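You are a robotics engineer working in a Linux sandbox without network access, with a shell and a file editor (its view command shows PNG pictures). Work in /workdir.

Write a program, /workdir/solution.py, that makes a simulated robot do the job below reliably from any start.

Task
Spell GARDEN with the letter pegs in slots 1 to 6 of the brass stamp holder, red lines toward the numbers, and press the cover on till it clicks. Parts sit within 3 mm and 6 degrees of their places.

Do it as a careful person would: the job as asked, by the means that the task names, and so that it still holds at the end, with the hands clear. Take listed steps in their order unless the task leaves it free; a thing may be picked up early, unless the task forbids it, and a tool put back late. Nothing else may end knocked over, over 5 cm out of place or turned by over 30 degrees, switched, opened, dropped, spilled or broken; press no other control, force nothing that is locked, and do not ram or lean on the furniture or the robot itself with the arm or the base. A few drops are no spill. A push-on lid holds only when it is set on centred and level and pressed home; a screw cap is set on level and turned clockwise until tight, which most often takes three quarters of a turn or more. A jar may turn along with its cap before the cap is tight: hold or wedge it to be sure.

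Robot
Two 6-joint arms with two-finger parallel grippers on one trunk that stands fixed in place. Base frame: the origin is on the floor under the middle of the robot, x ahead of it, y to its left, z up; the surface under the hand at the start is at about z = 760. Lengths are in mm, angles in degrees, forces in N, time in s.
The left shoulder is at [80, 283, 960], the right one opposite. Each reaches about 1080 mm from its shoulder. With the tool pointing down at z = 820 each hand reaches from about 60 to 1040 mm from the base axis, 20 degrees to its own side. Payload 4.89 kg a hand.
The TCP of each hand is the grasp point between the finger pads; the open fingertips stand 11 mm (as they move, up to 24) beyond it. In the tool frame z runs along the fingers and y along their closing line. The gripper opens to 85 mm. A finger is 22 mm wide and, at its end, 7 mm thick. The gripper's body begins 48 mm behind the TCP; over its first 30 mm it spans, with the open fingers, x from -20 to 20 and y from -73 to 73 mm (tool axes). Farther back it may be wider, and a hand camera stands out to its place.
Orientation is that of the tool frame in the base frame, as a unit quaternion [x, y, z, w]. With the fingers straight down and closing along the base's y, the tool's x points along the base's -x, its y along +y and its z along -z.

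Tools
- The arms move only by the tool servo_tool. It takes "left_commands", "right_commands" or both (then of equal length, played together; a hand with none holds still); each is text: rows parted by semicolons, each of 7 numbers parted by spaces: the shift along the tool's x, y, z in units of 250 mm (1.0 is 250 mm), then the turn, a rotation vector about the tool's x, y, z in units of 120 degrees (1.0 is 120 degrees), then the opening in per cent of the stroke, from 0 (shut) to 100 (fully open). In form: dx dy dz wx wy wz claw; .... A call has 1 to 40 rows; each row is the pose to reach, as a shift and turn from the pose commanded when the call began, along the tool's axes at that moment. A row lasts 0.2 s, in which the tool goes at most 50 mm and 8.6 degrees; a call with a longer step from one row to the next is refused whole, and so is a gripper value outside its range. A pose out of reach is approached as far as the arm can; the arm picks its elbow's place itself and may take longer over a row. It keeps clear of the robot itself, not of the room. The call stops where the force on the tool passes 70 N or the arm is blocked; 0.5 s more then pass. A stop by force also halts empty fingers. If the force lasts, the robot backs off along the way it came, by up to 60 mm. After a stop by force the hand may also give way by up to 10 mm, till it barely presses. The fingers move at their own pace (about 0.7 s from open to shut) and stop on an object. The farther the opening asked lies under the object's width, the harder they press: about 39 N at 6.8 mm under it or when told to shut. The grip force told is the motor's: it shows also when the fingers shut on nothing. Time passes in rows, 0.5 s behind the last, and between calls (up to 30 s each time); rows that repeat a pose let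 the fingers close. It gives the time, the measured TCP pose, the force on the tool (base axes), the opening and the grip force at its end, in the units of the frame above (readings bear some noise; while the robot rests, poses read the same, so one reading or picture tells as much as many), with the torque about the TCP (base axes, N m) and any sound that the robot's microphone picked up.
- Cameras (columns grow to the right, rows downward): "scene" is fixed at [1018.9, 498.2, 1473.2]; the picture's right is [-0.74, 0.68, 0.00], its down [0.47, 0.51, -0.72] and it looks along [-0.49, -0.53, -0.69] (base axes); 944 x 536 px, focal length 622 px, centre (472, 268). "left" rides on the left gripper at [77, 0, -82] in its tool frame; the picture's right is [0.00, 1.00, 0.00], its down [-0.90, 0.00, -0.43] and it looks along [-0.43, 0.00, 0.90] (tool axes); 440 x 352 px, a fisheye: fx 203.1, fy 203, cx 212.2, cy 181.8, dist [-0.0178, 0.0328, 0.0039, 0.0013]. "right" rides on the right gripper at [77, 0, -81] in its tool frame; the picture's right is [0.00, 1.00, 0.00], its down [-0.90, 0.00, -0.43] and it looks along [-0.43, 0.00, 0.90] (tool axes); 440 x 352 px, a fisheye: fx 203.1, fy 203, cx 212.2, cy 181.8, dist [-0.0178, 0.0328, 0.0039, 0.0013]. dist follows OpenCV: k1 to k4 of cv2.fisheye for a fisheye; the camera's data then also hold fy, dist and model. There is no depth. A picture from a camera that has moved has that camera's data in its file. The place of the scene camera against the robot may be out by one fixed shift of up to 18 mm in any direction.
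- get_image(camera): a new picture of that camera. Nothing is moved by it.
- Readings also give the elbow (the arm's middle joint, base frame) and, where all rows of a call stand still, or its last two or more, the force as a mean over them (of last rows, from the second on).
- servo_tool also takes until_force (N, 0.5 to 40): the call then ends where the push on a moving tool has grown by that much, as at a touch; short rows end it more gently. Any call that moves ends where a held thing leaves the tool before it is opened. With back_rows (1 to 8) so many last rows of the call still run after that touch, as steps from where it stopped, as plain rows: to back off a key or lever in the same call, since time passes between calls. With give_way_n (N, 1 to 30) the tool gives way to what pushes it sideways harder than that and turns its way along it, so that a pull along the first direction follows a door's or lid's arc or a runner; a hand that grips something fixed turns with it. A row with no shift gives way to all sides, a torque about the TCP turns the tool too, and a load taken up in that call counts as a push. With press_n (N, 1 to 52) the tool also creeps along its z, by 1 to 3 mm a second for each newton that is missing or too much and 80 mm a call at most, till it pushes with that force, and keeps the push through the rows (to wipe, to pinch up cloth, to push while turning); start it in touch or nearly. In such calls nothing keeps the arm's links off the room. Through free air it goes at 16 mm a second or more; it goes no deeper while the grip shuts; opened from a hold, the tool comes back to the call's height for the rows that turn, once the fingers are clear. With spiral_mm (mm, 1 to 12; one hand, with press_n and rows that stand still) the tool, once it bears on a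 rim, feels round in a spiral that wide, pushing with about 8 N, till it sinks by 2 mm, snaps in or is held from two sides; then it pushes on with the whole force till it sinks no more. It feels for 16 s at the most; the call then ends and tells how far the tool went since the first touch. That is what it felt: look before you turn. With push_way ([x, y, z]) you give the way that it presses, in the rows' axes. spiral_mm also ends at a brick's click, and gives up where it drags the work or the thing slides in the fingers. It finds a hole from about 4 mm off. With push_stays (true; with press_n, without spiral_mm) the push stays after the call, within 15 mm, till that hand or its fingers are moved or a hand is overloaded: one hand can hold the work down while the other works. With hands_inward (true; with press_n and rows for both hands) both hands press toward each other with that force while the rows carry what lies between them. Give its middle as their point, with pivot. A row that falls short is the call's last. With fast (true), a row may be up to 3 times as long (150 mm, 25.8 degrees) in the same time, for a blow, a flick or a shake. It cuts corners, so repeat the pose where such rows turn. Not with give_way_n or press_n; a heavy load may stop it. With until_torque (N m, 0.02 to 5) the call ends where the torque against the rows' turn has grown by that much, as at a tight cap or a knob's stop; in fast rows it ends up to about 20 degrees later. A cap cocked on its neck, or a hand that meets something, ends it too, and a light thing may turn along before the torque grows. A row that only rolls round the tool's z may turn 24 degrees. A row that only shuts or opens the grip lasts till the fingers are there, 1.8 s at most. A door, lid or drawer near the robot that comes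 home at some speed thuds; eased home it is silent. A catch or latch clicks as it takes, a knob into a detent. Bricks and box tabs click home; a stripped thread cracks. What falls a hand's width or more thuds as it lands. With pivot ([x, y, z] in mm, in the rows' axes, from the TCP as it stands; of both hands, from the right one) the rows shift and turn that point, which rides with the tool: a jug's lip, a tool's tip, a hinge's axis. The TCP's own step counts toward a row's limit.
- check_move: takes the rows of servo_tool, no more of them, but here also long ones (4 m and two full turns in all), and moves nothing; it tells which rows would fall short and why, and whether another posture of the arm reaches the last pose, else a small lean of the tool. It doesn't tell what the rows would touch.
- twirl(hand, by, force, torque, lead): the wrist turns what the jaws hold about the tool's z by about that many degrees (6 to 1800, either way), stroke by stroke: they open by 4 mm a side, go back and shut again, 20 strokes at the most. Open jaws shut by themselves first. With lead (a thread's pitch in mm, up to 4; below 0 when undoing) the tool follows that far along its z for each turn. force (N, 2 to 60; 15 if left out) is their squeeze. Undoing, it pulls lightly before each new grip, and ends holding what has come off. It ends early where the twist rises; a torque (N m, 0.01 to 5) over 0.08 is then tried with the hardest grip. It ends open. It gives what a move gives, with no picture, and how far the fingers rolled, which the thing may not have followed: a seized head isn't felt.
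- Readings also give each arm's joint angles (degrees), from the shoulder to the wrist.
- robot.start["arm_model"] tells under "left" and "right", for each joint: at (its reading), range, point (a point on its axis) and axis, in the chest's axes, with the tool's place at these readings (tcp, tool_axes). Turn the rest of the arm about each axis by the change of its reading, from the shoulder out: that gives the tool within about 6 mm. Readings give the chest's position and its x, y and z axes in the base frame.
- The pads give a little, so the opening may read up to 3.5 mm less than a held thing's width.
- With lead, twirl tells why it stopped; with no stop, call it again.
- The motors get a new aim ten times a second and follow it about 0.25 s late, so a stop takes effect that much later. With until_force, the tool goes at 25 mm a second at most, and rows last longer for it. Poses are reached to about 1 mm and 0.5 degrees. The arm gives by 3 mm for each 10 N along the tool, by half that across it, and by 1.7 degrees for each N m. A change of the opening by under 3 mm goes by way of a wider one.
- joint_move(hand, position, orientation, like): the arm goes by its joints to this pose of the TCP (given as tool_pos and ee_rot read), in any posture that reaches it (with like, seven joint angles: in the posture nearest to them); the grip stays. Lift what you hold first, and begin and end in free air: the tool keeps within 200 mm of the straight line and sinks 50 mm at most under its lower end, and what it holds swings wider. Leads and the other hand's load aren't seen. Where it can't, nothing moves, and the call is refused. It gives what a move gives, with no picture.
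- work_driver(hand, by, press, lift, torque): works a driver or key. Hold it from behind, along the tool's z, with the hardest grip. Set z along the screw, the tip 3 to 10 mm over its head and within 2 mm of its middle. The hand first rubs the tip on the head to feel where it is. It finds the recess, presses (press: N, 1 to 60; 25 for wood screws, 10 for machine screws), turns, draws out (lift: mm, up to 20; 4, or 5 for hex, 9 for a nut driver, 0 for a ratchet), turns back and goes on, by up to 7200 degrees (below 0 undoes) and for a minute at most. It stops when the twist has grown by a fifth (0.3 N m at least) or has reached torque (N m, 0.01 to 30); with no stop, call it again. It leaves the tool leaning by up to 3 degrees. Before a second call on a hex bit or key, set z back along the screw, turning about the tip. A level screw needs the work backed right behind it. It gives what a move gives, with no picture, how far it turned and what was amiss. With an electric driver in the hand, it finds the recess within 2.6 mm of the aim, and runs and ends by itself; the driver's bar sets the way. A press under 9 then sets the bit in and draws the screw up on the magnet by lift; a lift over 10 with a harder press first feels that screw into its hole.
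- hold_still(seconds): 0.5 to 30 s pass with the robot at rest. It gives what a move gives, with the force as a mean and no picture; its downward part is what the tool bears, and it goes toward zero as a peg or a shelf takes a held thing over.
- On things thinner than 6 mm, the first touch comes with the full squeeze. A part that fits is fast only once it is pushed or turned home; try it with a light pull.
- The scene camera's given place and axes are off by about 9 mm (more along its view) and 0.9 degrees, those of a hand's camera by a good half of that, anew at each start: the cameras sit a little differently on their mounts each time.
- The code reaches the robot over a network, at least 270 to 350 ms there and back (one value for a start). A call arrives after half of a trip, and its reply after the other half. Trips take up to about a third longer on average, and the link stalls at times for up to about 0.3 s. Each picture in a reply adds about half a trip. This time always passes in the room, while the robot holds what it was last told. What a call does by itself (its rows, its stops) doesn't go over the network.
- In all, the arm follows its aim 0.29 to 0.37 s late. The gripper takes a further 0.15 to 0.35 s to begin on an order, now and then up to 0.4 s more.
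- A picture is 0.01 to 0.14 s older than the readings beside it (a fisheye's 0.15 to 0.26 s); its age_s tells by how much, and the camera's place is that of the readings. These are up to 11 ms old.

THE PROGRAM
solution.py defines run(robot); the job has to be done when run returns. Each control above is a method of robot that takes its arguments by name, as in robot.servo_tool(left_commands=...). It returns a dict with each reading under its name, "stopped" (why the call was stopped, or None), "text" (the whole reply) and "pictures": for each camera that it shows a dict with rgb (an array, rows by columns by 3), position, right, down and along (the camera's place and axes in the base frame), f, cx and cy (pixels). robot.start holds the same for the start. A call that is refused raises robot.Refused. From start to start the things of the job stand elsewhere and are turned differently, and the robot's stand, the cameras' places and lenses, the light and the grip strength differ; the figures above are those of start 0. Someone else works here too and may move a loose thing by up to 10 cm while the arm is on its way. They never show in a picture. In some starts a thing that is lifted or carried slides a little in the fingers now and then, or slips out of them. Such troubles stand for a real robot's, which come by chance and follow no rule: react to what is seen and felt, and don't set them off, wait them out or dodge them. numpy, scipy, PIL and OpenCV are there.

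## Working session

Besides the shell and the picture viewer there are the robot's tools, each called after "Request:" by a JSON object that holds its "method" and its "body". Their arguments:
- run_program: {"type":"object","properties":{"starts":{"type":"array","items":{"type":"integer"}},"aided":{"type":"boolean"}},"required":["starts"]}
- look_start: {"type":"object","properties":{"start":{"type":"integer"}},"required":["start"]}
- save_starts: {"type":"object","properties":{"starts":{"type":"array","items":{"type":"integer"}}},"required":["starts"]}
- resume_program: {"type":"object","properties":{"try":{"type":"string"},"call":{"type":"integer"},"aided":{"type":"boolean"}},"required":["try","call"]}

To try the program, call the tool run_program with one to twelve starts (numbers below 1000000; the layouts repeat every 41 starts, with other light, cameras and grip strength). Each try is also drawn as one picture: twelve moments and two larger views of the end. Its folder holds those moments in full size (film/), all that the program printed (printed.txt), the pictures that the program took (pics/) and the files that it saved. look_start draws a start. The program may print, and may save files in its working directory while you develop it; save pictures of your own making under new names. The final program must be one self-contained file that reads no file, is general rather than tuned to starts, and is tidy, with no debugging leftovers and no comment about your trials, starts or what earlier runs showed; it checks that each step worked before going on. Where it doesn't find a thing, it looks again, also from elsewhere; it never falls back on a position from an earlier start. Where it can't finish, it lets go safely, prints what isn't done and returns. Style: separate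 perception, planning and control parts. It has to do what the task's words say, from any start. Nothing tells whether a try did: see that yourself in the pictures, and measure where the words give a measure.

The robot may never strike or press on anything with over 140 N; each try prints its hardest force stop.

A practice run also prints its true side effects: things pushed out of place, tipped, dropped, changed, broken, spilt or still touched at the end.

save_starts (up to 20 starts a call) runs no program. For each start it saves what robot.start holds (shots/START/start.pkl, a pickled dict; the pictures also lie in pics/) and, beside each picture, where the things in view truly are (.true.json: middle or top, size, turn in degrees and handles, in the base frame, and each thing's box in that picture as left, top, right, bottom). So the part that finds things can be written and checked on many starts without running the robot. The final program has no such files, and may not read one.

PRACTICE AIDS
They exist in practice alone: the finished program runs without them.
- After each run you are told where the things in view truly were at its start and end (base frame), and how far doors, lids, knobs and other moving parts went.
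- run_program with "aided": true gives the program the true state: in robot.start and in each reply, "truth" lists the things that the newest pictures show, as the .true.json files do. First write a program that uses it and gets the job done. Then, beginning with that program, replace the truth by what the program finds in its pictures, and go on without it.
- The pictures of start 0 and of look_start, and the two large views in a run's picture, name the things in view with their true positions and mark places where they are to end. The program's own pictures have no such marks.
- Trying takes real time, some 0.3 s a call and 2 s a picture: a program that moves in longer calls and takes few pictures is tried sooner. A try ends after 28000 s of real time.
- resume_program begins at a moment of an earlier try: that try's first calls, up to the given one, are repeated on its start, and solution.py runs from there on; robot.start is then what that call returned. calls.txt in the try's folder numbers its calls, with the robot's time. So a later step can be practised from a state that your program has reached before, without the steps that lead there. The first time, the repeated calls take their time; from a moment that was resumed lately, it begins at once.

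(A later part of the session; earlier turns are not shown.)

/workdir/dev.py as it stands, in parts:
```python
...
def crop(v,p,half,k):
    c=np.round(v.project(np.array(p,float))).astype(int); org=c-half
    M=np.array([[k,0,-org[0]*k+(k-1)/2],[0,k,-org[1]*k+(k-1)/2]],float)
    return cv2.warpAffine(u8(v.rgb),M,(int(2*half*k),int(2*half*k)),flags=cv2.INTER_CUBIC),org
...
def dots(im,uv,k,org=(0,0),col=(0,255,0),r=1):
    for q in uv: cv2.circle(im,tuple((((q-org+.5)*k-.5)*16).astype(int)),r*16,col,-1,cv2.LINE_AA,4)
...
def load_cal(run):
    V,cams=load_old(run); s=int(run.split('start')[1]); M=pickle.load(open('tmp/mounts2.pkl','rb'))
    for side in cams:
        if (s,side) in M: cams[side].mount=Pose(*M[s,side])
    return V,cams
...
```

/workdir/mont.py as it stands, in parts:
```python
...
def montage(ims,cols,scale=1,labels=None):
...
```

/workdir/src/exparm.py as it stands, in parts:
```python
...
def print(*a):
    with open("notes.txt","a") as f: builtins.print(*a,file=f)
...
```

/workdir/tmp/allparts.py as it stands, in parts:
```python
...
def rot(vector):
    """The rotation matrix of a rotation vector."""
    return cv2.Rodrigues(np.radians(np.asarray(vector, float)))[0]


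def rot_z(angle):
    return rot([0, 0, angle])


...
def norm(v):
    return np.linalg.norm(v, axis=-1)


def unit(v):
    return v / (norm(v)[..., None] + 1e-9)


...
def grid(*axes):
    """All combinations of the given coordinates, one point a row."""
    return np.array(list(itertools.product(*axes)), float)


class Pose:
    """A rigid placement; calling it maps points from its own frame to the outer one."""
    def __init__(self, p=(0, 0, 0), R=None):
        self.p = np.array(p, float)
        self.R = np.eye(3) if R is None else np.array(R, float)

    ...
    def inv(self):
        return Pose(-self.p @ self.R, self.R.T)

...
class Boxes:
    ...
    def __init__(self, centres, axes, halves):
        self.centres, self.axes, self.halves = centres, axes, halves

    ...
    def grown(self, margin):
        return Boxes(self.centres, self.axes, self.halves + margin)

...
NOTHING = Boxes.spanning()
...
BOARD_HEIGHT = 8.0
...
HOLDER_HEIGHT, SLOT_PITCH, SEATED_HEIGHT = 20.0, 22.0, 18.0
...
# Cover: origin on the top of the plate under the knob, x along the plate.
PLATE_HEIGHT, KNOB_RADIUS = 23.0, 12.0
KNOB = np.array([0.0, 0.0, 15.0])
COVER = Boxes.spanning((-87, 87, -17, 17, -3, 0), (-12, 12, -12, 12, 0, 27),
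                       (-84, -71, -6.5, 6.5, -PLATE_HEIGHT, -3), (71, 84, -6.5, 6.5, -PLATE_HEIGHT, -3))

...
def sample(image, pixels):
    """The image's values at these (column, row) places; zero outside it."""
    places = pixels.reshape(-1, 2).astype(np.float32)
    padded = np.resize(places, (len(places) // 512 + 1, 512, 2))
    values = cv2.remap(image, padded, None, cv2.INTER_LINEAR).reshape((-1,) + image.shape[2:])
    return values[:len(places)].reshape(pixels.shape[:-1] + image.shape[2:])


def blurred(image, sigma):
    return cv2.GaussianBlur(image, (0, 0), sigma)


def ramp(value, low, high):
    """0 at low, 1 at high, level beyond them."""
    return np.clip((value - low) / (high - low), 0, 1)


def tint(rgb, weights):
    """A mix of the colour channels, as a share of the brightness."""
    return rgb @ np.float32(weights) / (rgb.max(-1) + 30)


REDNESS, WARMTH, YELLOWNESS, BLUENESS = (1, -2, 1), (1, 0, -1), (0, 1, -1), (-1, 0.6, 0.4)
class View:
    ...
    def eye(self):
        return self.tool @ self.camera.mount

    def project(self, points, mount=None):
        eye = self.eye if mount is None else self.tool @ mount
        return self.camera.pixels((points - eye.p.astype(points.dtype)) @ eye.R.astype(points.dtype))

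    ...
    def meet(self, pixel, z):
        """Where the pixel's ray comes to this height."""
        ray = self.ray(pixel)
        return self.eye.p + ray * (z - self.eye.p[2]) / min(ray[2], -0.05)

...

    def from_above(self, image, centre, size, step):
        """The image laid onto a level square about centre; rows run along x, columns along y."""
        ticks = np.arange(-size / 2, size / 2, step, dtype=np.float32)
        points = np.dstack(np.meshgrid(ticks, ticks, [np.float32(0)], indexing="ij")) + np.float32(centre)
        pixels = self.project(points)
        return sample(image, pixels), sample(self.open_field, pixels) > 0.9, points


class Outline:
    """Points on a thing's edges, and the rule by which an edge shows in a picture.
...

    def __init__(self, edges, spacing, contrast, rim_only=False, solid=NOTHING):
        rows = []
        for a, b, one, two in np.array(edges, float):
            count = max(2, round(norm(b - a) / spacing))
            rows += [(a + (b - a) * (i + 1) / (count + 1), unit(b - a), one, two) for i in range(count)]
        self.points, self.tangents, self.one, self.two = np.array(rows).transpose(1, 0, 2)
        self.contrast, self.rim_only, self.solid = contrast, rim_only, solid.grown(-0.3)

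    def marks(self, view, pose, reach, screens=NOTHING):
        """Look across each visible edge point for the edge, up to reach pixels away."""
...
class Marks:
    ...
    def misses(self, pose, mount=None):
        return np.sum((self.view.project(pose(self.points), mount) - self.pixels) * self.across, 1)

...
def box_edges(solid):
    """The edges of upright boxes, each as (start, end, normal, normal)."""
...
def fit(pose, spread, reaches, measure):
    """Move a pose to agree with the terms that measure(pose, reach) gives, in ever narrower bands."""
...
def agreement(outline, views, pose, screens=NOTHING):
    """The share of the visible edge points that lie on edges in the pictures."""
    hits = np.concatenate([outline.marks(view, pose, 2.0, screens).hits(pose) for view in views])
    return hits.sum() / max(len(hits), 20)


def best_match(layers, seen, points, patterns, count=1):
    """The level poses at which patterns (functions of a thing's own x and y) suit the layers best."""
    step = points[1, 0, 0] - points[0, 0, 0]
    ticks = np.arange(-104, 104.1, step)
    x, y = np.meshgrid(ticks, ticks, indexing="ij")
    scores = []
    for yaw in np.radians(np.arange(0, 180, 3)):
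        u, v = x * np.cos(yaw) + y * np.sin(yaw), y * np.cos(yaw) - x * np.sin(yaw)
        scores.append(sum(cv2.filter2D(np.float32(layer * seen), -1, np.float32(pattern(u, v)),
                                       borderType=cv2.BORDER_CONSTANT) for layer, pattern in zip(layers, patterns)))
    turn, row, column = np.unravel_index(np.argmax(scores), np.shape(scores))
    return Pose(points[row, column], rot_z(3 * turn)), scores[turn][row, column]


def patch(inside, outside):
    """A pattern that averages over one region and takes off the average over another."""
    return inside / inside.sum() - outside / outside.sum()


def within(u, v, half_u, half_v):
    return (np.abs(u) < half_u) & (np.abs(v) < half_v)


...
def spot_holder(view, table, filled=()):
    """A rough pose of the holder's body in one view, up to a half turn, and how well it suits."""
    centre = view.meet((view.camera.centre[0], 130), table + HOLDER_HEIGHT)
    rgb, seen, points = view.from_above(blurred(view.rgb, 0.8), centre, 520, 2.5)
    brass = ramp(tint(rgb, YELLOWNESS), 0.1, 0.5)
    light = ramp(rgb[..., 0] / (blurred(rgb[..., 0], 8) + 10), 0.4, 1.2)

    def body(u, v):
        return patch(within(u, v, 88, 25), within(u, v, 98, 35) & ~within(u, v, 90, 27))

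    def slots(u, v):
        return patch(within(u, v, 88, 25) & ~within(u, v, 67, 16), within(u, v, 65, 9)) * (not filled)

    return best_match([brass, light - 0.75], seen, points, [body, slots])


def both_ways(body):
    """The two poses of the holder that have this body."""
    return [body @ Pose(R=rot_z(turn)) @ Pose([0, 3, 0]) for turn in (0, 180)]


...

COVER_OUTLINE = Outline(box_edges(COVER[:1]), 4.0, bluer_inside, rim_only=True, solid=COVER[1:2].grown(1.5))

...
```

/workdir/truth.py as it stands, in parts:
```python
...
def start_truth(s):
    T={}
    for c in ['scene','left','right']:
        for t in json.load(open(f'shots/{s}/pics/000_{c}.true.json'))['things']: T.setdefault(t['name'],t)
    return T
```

View /workdir/tmp/a.png

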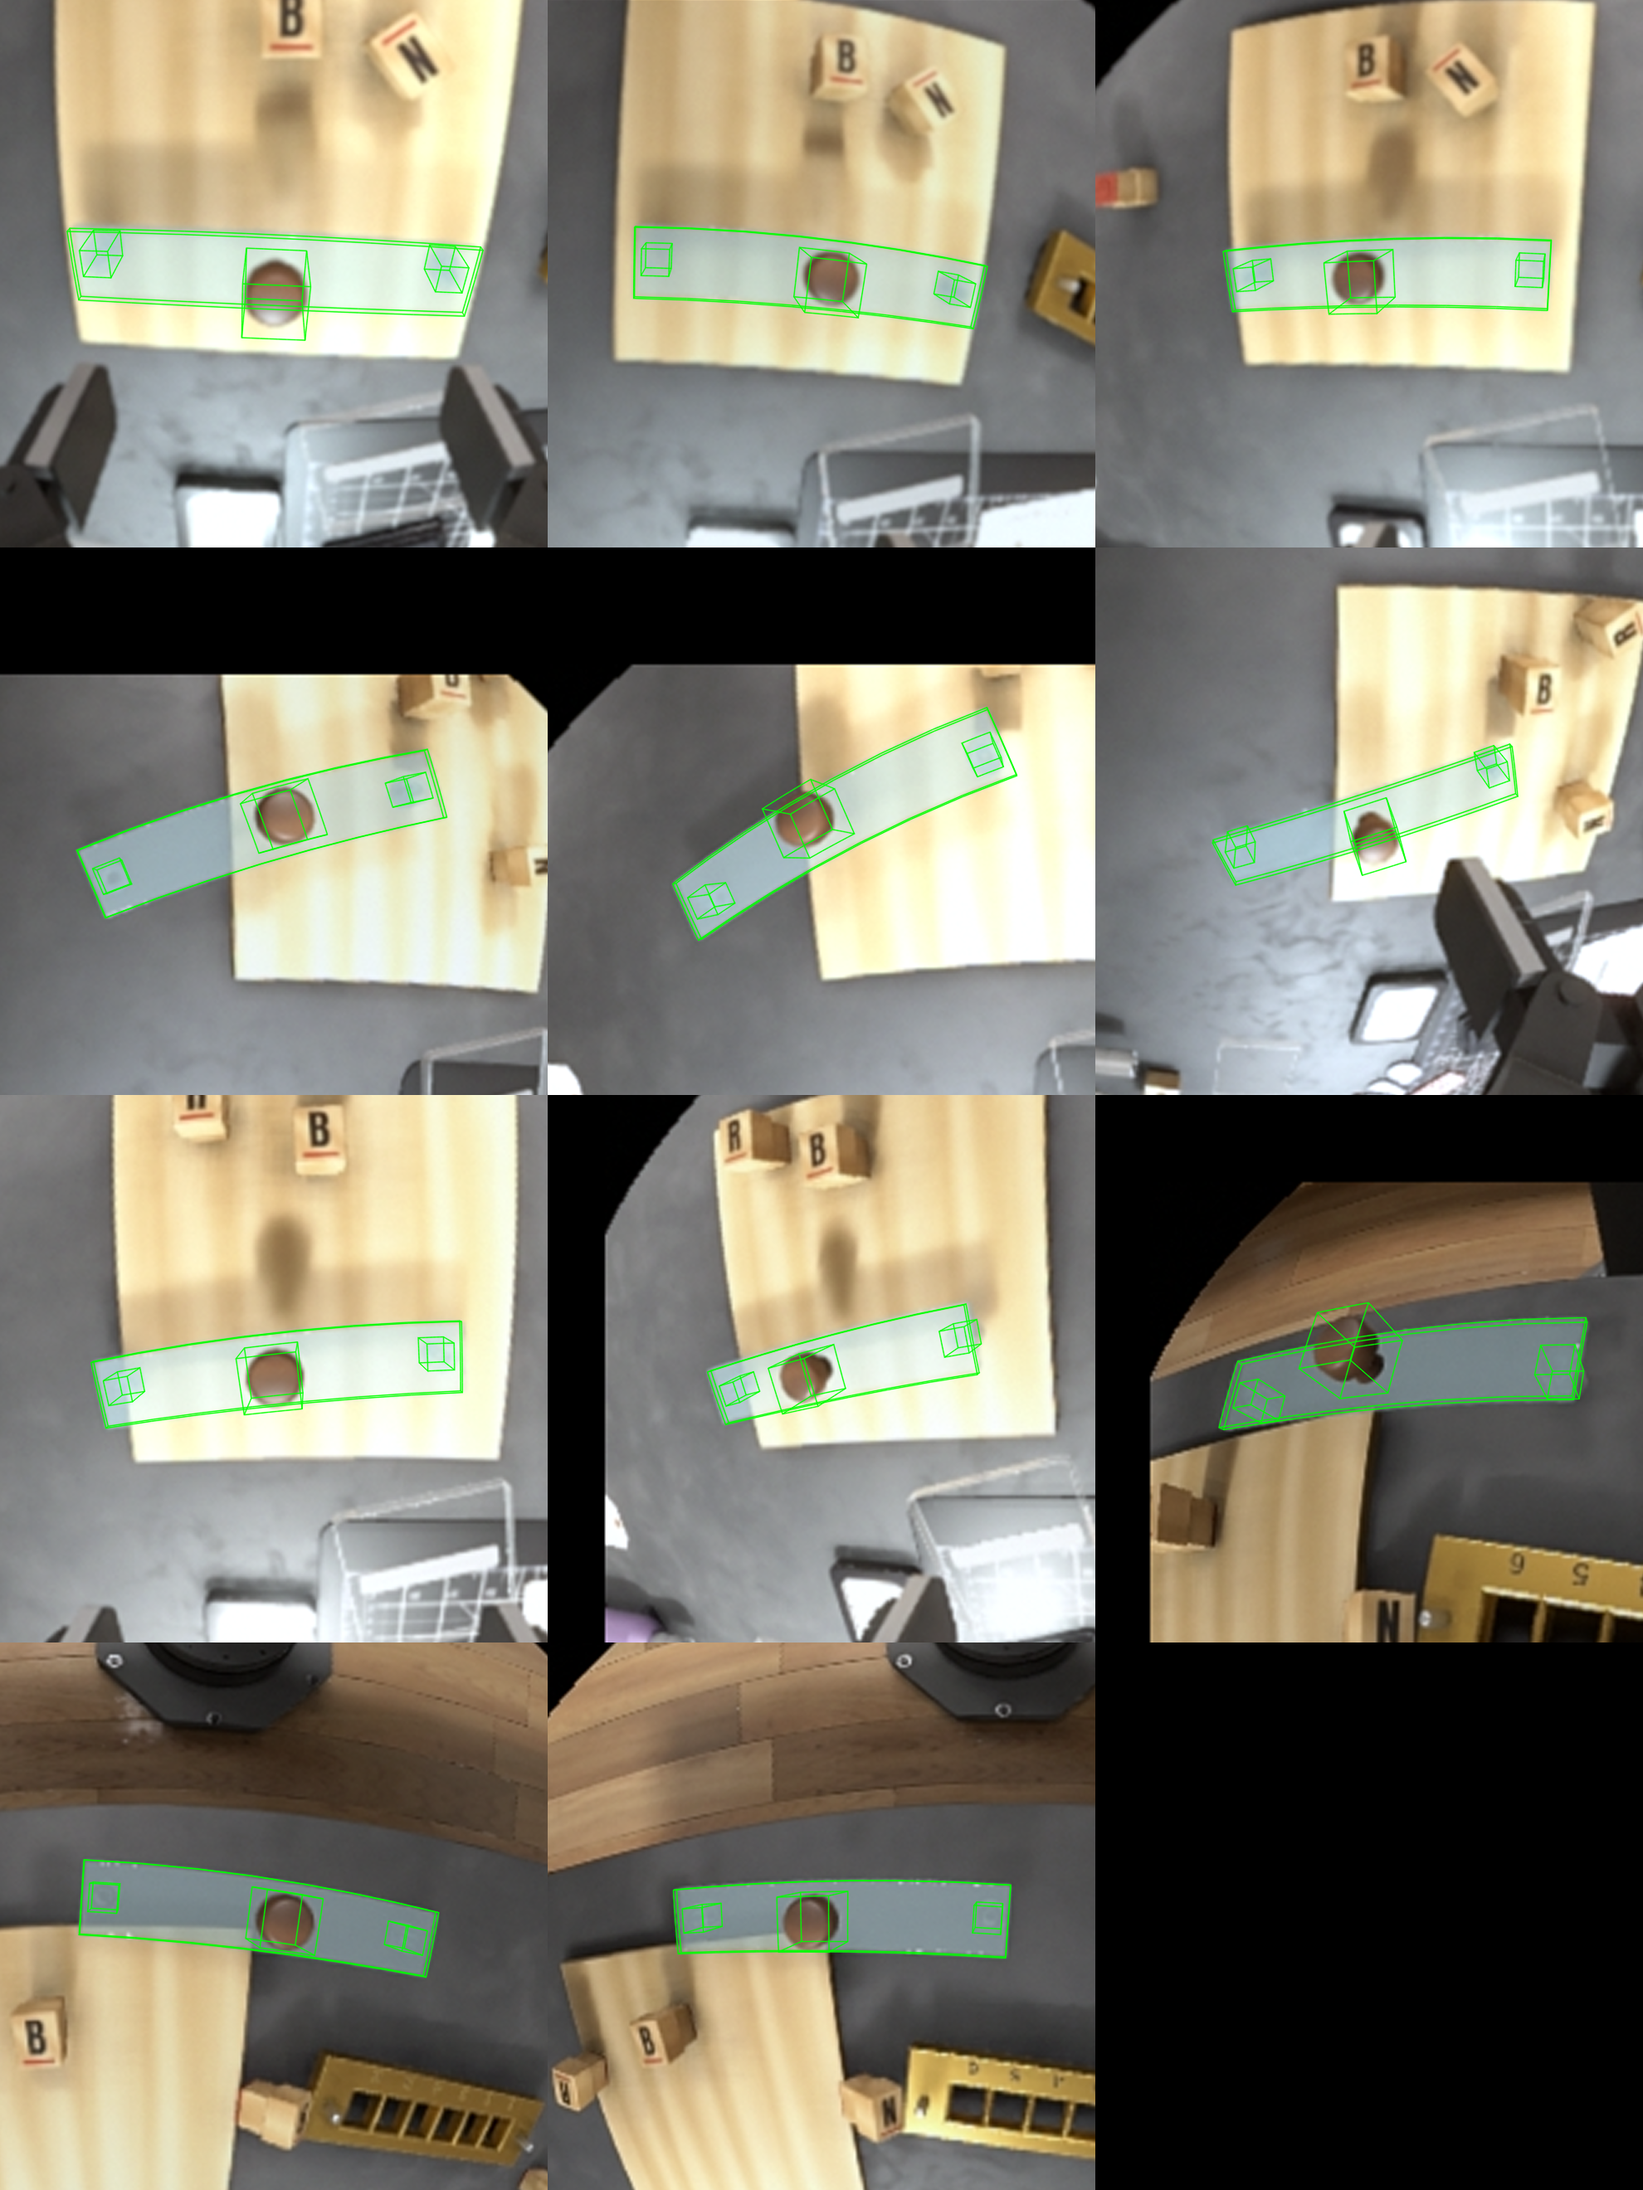

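```bash
cd /workdir && python - <<'E'
s=open('parts/c_views.py').read()
a=s.index('def best_match('); b=s.index('def patch(')
s=s[:a]+'''def best_match(points, *cues):
    """The level pose that suits all cues best, up to a half turn, and how well.

    A cue is a layer over the points and a pattern, a function of the thing's own x and y.
    """
    ticks = np.arange(-100, 100.1, points[1, 0, 0] - points[0, 0, 0])
    x, y = np.meshgrid(ticks, ticks, indexing="ij")
    scores = []
    for yaw in np.radians(np.arange(0, 180, 3)):
        u, v = x * np.cos(yaw) + y * np.sin(yaw), y * np.cos(yaw) - x * np.sin(yaw)
        scores.append(np.prod([cv2.filter2D(np.float32(layer), -1, np.float32(pattern(u, v))).clip(0)
                               for layer, pattern in cues], 0))
    turn, row, column = np.unravel_index(np.argmax(scores), np.shape(scores))
    return Pose(points[row, column], rot_z(3 * turn)), scores[turn][row, column] ** (1 / len(cues))


'''+s[b:]
s=s.replace('''    def from_above(self, image, centre, size, step):
        """The image laid onto a level square about centre; rows run along x, columns along y."""
        ticks = np.arange(-size / 2, size / 2, step, dtype=np.float32)
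        points = np.dstack(np.meshgrid(ticks, ticks, [np.float32(0)], indexing="ij")) + np.float32(centre)
        pixels = self.project(points)
        return sample(image, pixels), sample(self.open_field, pixels) > 0.9, points
''','''    def level_patch(self, z):
        """A square of points at this height over which the view looks; rows run along x."""
        ticks = np.arange(-240, 240, 2.5)
        return grid(ticks, ticks, [0]).reshape(len(ticks), -1, 3) + self.meet((self.camera.centre[0], 130), z)

    def colours_at(self, points):
        pixels = self.project(points)
        return sample(blurred(self.rgb, 0.8), pixels), sample(self.open_field, pixels) > 0.9
''')
s=s.replace('''    def __init__(self, edges, spacing, contrast, rim_only=False, solid=NOTHING):
        rows = []
        for a, b, one, two in np.array(edges, float):
            count = max(2, round(norm(b - a) / spacing))''','''    def __init__(self, edges, spacing, contrast, rim_only=False, solid=NOTHING):
        rows = []
        for a, b, one, two in np.array(edges, float):
            count = max(1, round(norm(b - a) / spacing))''')
open('parts/c_views.py','w').write(s)
s=open('parts/a_geometry.py').read()
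s=s.replace("    return np.array(list(itertools.product(*axes)), float)","    return np.stack(np.meshgrid(*axes, indexing=\"ij\"), -1).reshape(-1, len(axes)).astype(float)")
open('parts/a_geometry.py','w').write(s)
s=open('parts/b_shapes.py').read()
s=s.replace("PLATE_HEIGHT, KNOB_RADIUS = 23.0, 12.0","PLATE_HEIGHT, KNOB_RADIUS = 24.0, 12.0").replace("KNOB = np.array([0.0, 0.0, 15.0])","KNOB = np.array([0.0, 0.0, 14.0])").replace("(-87, 87, -17, 17, -3, 0), (-12, 12, -12, 12, 0, 27)","(-87, 87, -17, 17, -4, 0), (-12, 12, -12, 12, 0, 26)").replace("-PLATE_HEIGHT, -3)","-PLATE_HEIGHT, -4)")
open('parts/b_shapes.py','w').write(s)
s=open('parts/d_holder.py').read()
a=s.index('    centre = view.meet((view.camera.centre[0], 130), table + HOLDER_HEIGHT)'); b=s.index('def both_ways')
s=s[:a]+'''    points = view.level_patch(table + HOLDER_HEIGHT)
    rgb, seen = view.colours_at(points)
    brass = ramp(tint(rgb, YELLOWNESS), 0.1, 0.5) * seen
    light = (ramp(rgb[..., 0] / (blurred(rgb[..., 0], 8) + 10), 0.4, 1.2) - 0.75) * seen

    def body(u, v):
        return patch(within(u, v, 88, 25), within(u, v, 98, 35) & ~within(u, v, 90, 27))

    def slots(u, v):
        return patch(within(u, v, 88, 25) & ~within(u, v, 67, 16), within(u, v, 65, 9))

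    return best_match(points, (brass, body)) if filled else best_match(points, (brass, body), (light, slots))


'''+s[b:]
a=s.index('COVER_OUTLINE =')
s=s[:a]+'''def browner_inside(inner, outer):
    return norm(inner - outer) * ramp(tint(inner, REDNESS) - tint(outer, REDNESS), -0.01, 0.02)


PLATE_OUTLINE = Outline(box_edges(COVER[:1]), 4.0, bluer_inside, rim_only=True, solid=COVER[1:2].grown(1.0))


def knob_outline(view, cover):
    """The rim of the ball as the view sees it, without the part that joins the stem."""
    sight = unit(cover.inv()(view.eye.p) - KNOB)
    side = unit(np.cross(sight, [1, 0.01, 0]))
    ways = [rot(sight * angle) @ side for angle in range(0, 360, 15)]
    rim = [(KNOB + KNOB_RADIUS * way, np.cross(sight, way), way) for way in ways if way[2] > -0.45]
    return Outline([(point - along, point + along, sight, way) for point, along, way in rim], 4.0, browner_inside)


def fit_cover(views, pose, spread, reaches=(6, 4, 2, 2)):
    """The cover's pose fitted to the views, and the share of its edge points that agree."""
    def measure(at, reach):
        return [outline.marks(view, at, reach) for view in views for outline in (PLATE_OUTLINE, knob_outline(view, at))]
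    pose = fit(pose, spread, reaches, measure)
    return pose, agreement(PLATE_OUTLINE, views, pose)


def spot_cover(view, table):
    """A rough pose of the cover in one view, and how well it suits."""
    points = view.level_patch(table + BOARD_HEIGHT / 2 + PLATE_HEIGHT)
    rgb, seen = view.colours_at(points)
    blue = (ramp(tint(rgb, BLUENESS), 0.0, 0.1) + ramp(tint(rgb, BLUENESS), -0.15, 0.0) - 1) * seen
    rgb, seen = view.colours_at(points + KNOB)
    brown = ramp(tint(rgb, REDNESS), 0.01, 0.07) * ramp(tint(rgb, WARMTH), 0.08, 0.2) * seen

    def plate(u, v):
        return patch(within(u, v, 85, 15) & (np.abs(u) > 18), within(u, v, 97, 27) & ~within(u, v, 90, 20))

    def knob(u, v):
        return patch(np.hypot(u, v) < 11, np.abs(np.hypot(u, v) - 21) < 4)

    return best_match(points, (blue, plate), (brown, knob))
'''
open('parts/d_holder.py','w').write(s)
E
cat > t14.py <<'E'
from dev import *
import allparts as A
ims=[]
for s in [0,13,22,36]:
    V,cams=load_cal(f'006_start{s}'); t=start_truth(s)['clear cover']; print(s,t['centre'],t['yaw'],t['tilt'],t['foot_top_z'])
    if s==0: V+=load_cal('005_start0')[0]
    good=[];a=[];b=[];ha=[];hb=[]
    H=start_truth(s)['stamp holder']['centre']
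    for v in V:
        c,sc=spot_cover(v,760); ok=norm(c.p[:2]-t['centre'][:2])<25
        f,ag=fit_cover([v],c,[8,8,3,0,0,3])
        (a if ok else b).append((round(float(sc),2),round(float(ag),2)))
        if ok and ag>.6 and v.side=='right': good.append(v); best=f
        c,sc=spot_holder(v,760); (ha if min(norm(c.p[:2]-H[:2]),norm(c.p[:2]-[566,92]))<25 else hb).append(round(float(sc),2))
    print(' cover true',a,'false',sorted(b)[-5:]); print(' holder true',sorted(ha),'false',sorted(hb)[-5:])
    for kz in (13,14,15,16):
        A.KNOB[2]=kz
        f,ag=fit_cover(good,best,[8,8,6,3,3,3]); ms=np.concatenate([(lambda m:m.misses(f)[m.weight>0])(knob_outline(v,f).marks(v,f,2)) for v in good])
        print('   kz',kz,f.p,f.R[2],round(f.yaw,2),'%.2f mean miss %.2f abs %.2f'%(ag,np.median(ms),np.median(abs(ms))))
    A.KNOB[2]=14; f,ag=fit_cover(good,best,[8,8,6,3,3,3])
    for v in sorted(good,key=lambda v:(v.eye.p-f.p)[2]/norm(v.eye.p-f.p))[:3]:
        im,org=crop(v,f(KNOB),25,6); dots(im,v.project(f(knob_outline(v,f).points)),6,org); ims.append(im)
cv2.imwrite('tmp/a.png',montage(ims,6,1))
E
python t14.py
```

```text
0 [713.0, -245.0, 793.0] -93.0 0 [768.0, 818.0]
 cover true [(0.64, 0.99), (0.88, 0.93), (0.51, 0.96), (0.34, 0.94), (0.89, 0.91), (0.56, 0.98), (0.67, 0.96), (0.8, 0.87), (0.56, 0.97), (0.54, 0.95), (0.61, 0.98), (0.8, 0.99), (0.77, 0.97), (0.7, 0.81), (0.76, 0.66), (0.66, 0.97)] false [(0.45, 0.04), (0.45, 0.41), (0.48, 0.24), (0.48, 0.54), (0.54, 0.07)]
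 holder true [0.21, 0.31, 0.33, 0.33, 0.35, 0.46, 0.48, 0.51, 0.52, 0.55, 0.55, 0.56, 0.56, 0.56, 0.56, 0.58, 0.58, 0.58, 0.59, 0.59, 0.59, 0.59] false [0.19, 0.2, 0.2, 0.21, 0.21]
   kz 13 [ 712.32 -245.44  791.46] [0.   0.05 1.  ] 87.19 0.83 mean miss -0.16 abs 0.77
   kz 14 [ 712.33 -245.35  791.37] [0.   0.04 1.  ] 87.19 0.83 mean miss 0.01 abs 0.57
   kz 15 [ 712.36 -245.28  791.23] [0.   0.04 1.  ] 87.18 0.84 mean miss 0.07 abs 0.47
   kz 16 [ 712.39 -245.21  791.08] [0.   0.04 1.  ] 87.16 0.84 mean miss 0.16 abs 0.41
13 [651.0, -237.0, 789.0] 111.0 3 [760.0, 819.0]
 cover true [(0.42, 0.92), (0.45, 1.0), (0.76, 0.91), (0.58, 0.98), (0.7, 0.83), (0.89, 0.84), (0.62, 0.11), (0.55, 0.07)] false [(0.4, 0.42), (0.45, 0.35), (0.46, 0.1), (0.6, 0.31), (0.61, 0.41)]
 holder true [0.18, 0.19, 0.3, 0.44, 0.46, 0.49, 0.49, 0.5, 0.51, 0.51, 0.51, 0.52, 0.53, 0.53, 0.53, 0.54, 0.56] false [0.13, 0.13, 0.14, 0.15, 0.28]
   kz 13 [ 650.32 -236.48  788.01] [0.05 0.01 1.  ] 110.78 0.95 mean miss -0.13 abs 1.14
   kz 14 [ 650.33 -236.53  788.05] [0.05 0.01 1.  ] 110.78 0.96 mean miss -0.40 abs 0.99
   kz 15 [ 650.36 -236.57  788.07] [0.05 0.01 1.  ] 110.78 0.96 mean miss -0.41 abs 0.78
   kz 16 [ 650.39 -236.65  788.08] [0.05 0.01 1.  ] 110.78 0.96 mean miss -0.21 abs 0.50
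22 [730.0, -309.0, 793.0] -85.0 0 [768.0, 818.0]
 cover true [(0.57, 0.56), (0.67, 0.89), (0.71, 0.87), (0.53, 0.53), (0.32, 0.59), (0.27, 0.52), (0.29, 0.3)] false [(0.4, 0.1), (0.41, 0.38), (0.42, 0.15), (0.48, 0.53), (0.49, 0.26)]
 holder true [0.28, 0.31, 0.31, 0.33, 0.44, 0.45, 0.5, 0.51, 0.52, 0.52, 0.53, 0.55, 0.55, 0.56, 0.56, 0.58, 0.59] false [0.13, 0.14, 0.14, 0.17, 0.31]
   kz 13 [ 729.8  -309.94  790.61] [0.01 0.09 1.  ] 94.79 0.77 mean miss -0.49 abs 0.77
   kz 14 [ 729.68 -309.77  791.08] [0.02 0.07 1.  ] 94.79 0.74 mean miss -0.38 abs 0.68
   kz 15 [ 729.63 -309.74  790.79] [0.01 0.05 1.  ] 94.82 0.74 mean miss -0.36 abs 0.62
   kz 16 [ 729.64 -309.79  790.33] [0.01 0.04 1.  ] 94.78 0.75 mean miss -0.21 abs 0.64
36 [521.0, -84.0, 785.0] 86.0 0 [760.0, 810.0]
 cover true [(0.7, 1.0), (0.96, 1.0), (0.97, 1.0), (0.4, 0.89), (0.96, 0.95), (0.37, 0.86), (0.64, 0.96), (0.8, 0.98), (0.44, 0.98), (0.89, 0.86), (0.4, 1.0)] false [(0.26, 0.15), (0.27, 0.13), (0.27, 0.25), (0.38, 0.55), (0.39, 0.37)]
 holder true [0.43, 0.43, 0.49, 0.5, 0.5, 0.53, 0.55, 0.55, 0.55, 0.56, 0.56, 0.56, 0.57, 0.58, 0.58, 0.58] false [0.14, 0.15, 0.16, 0.34, 0.35]
   kz 13 [521.04 -84.5  783.94] [-0.01  0.02  1.  ] 85.55 0.97 mean miss -0.10 abs 0.97
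   kz 14 [521.02 -84.52 783.97] [-0.01  0.01  1.  ] 85.55 0.97 mean miss -0.12 abs 0.79
   kz 15 [521.02 -84.55 784.03] [-0.01  0.01  1.  ] 85.54 0.97 mean miss -0.44 abs 0.69
   kz 16 [521.02 -84.55 784.01] [-0.01  0.01  1.  ] 85.55 0.97 mean miss -0.37 abs 0.45
```

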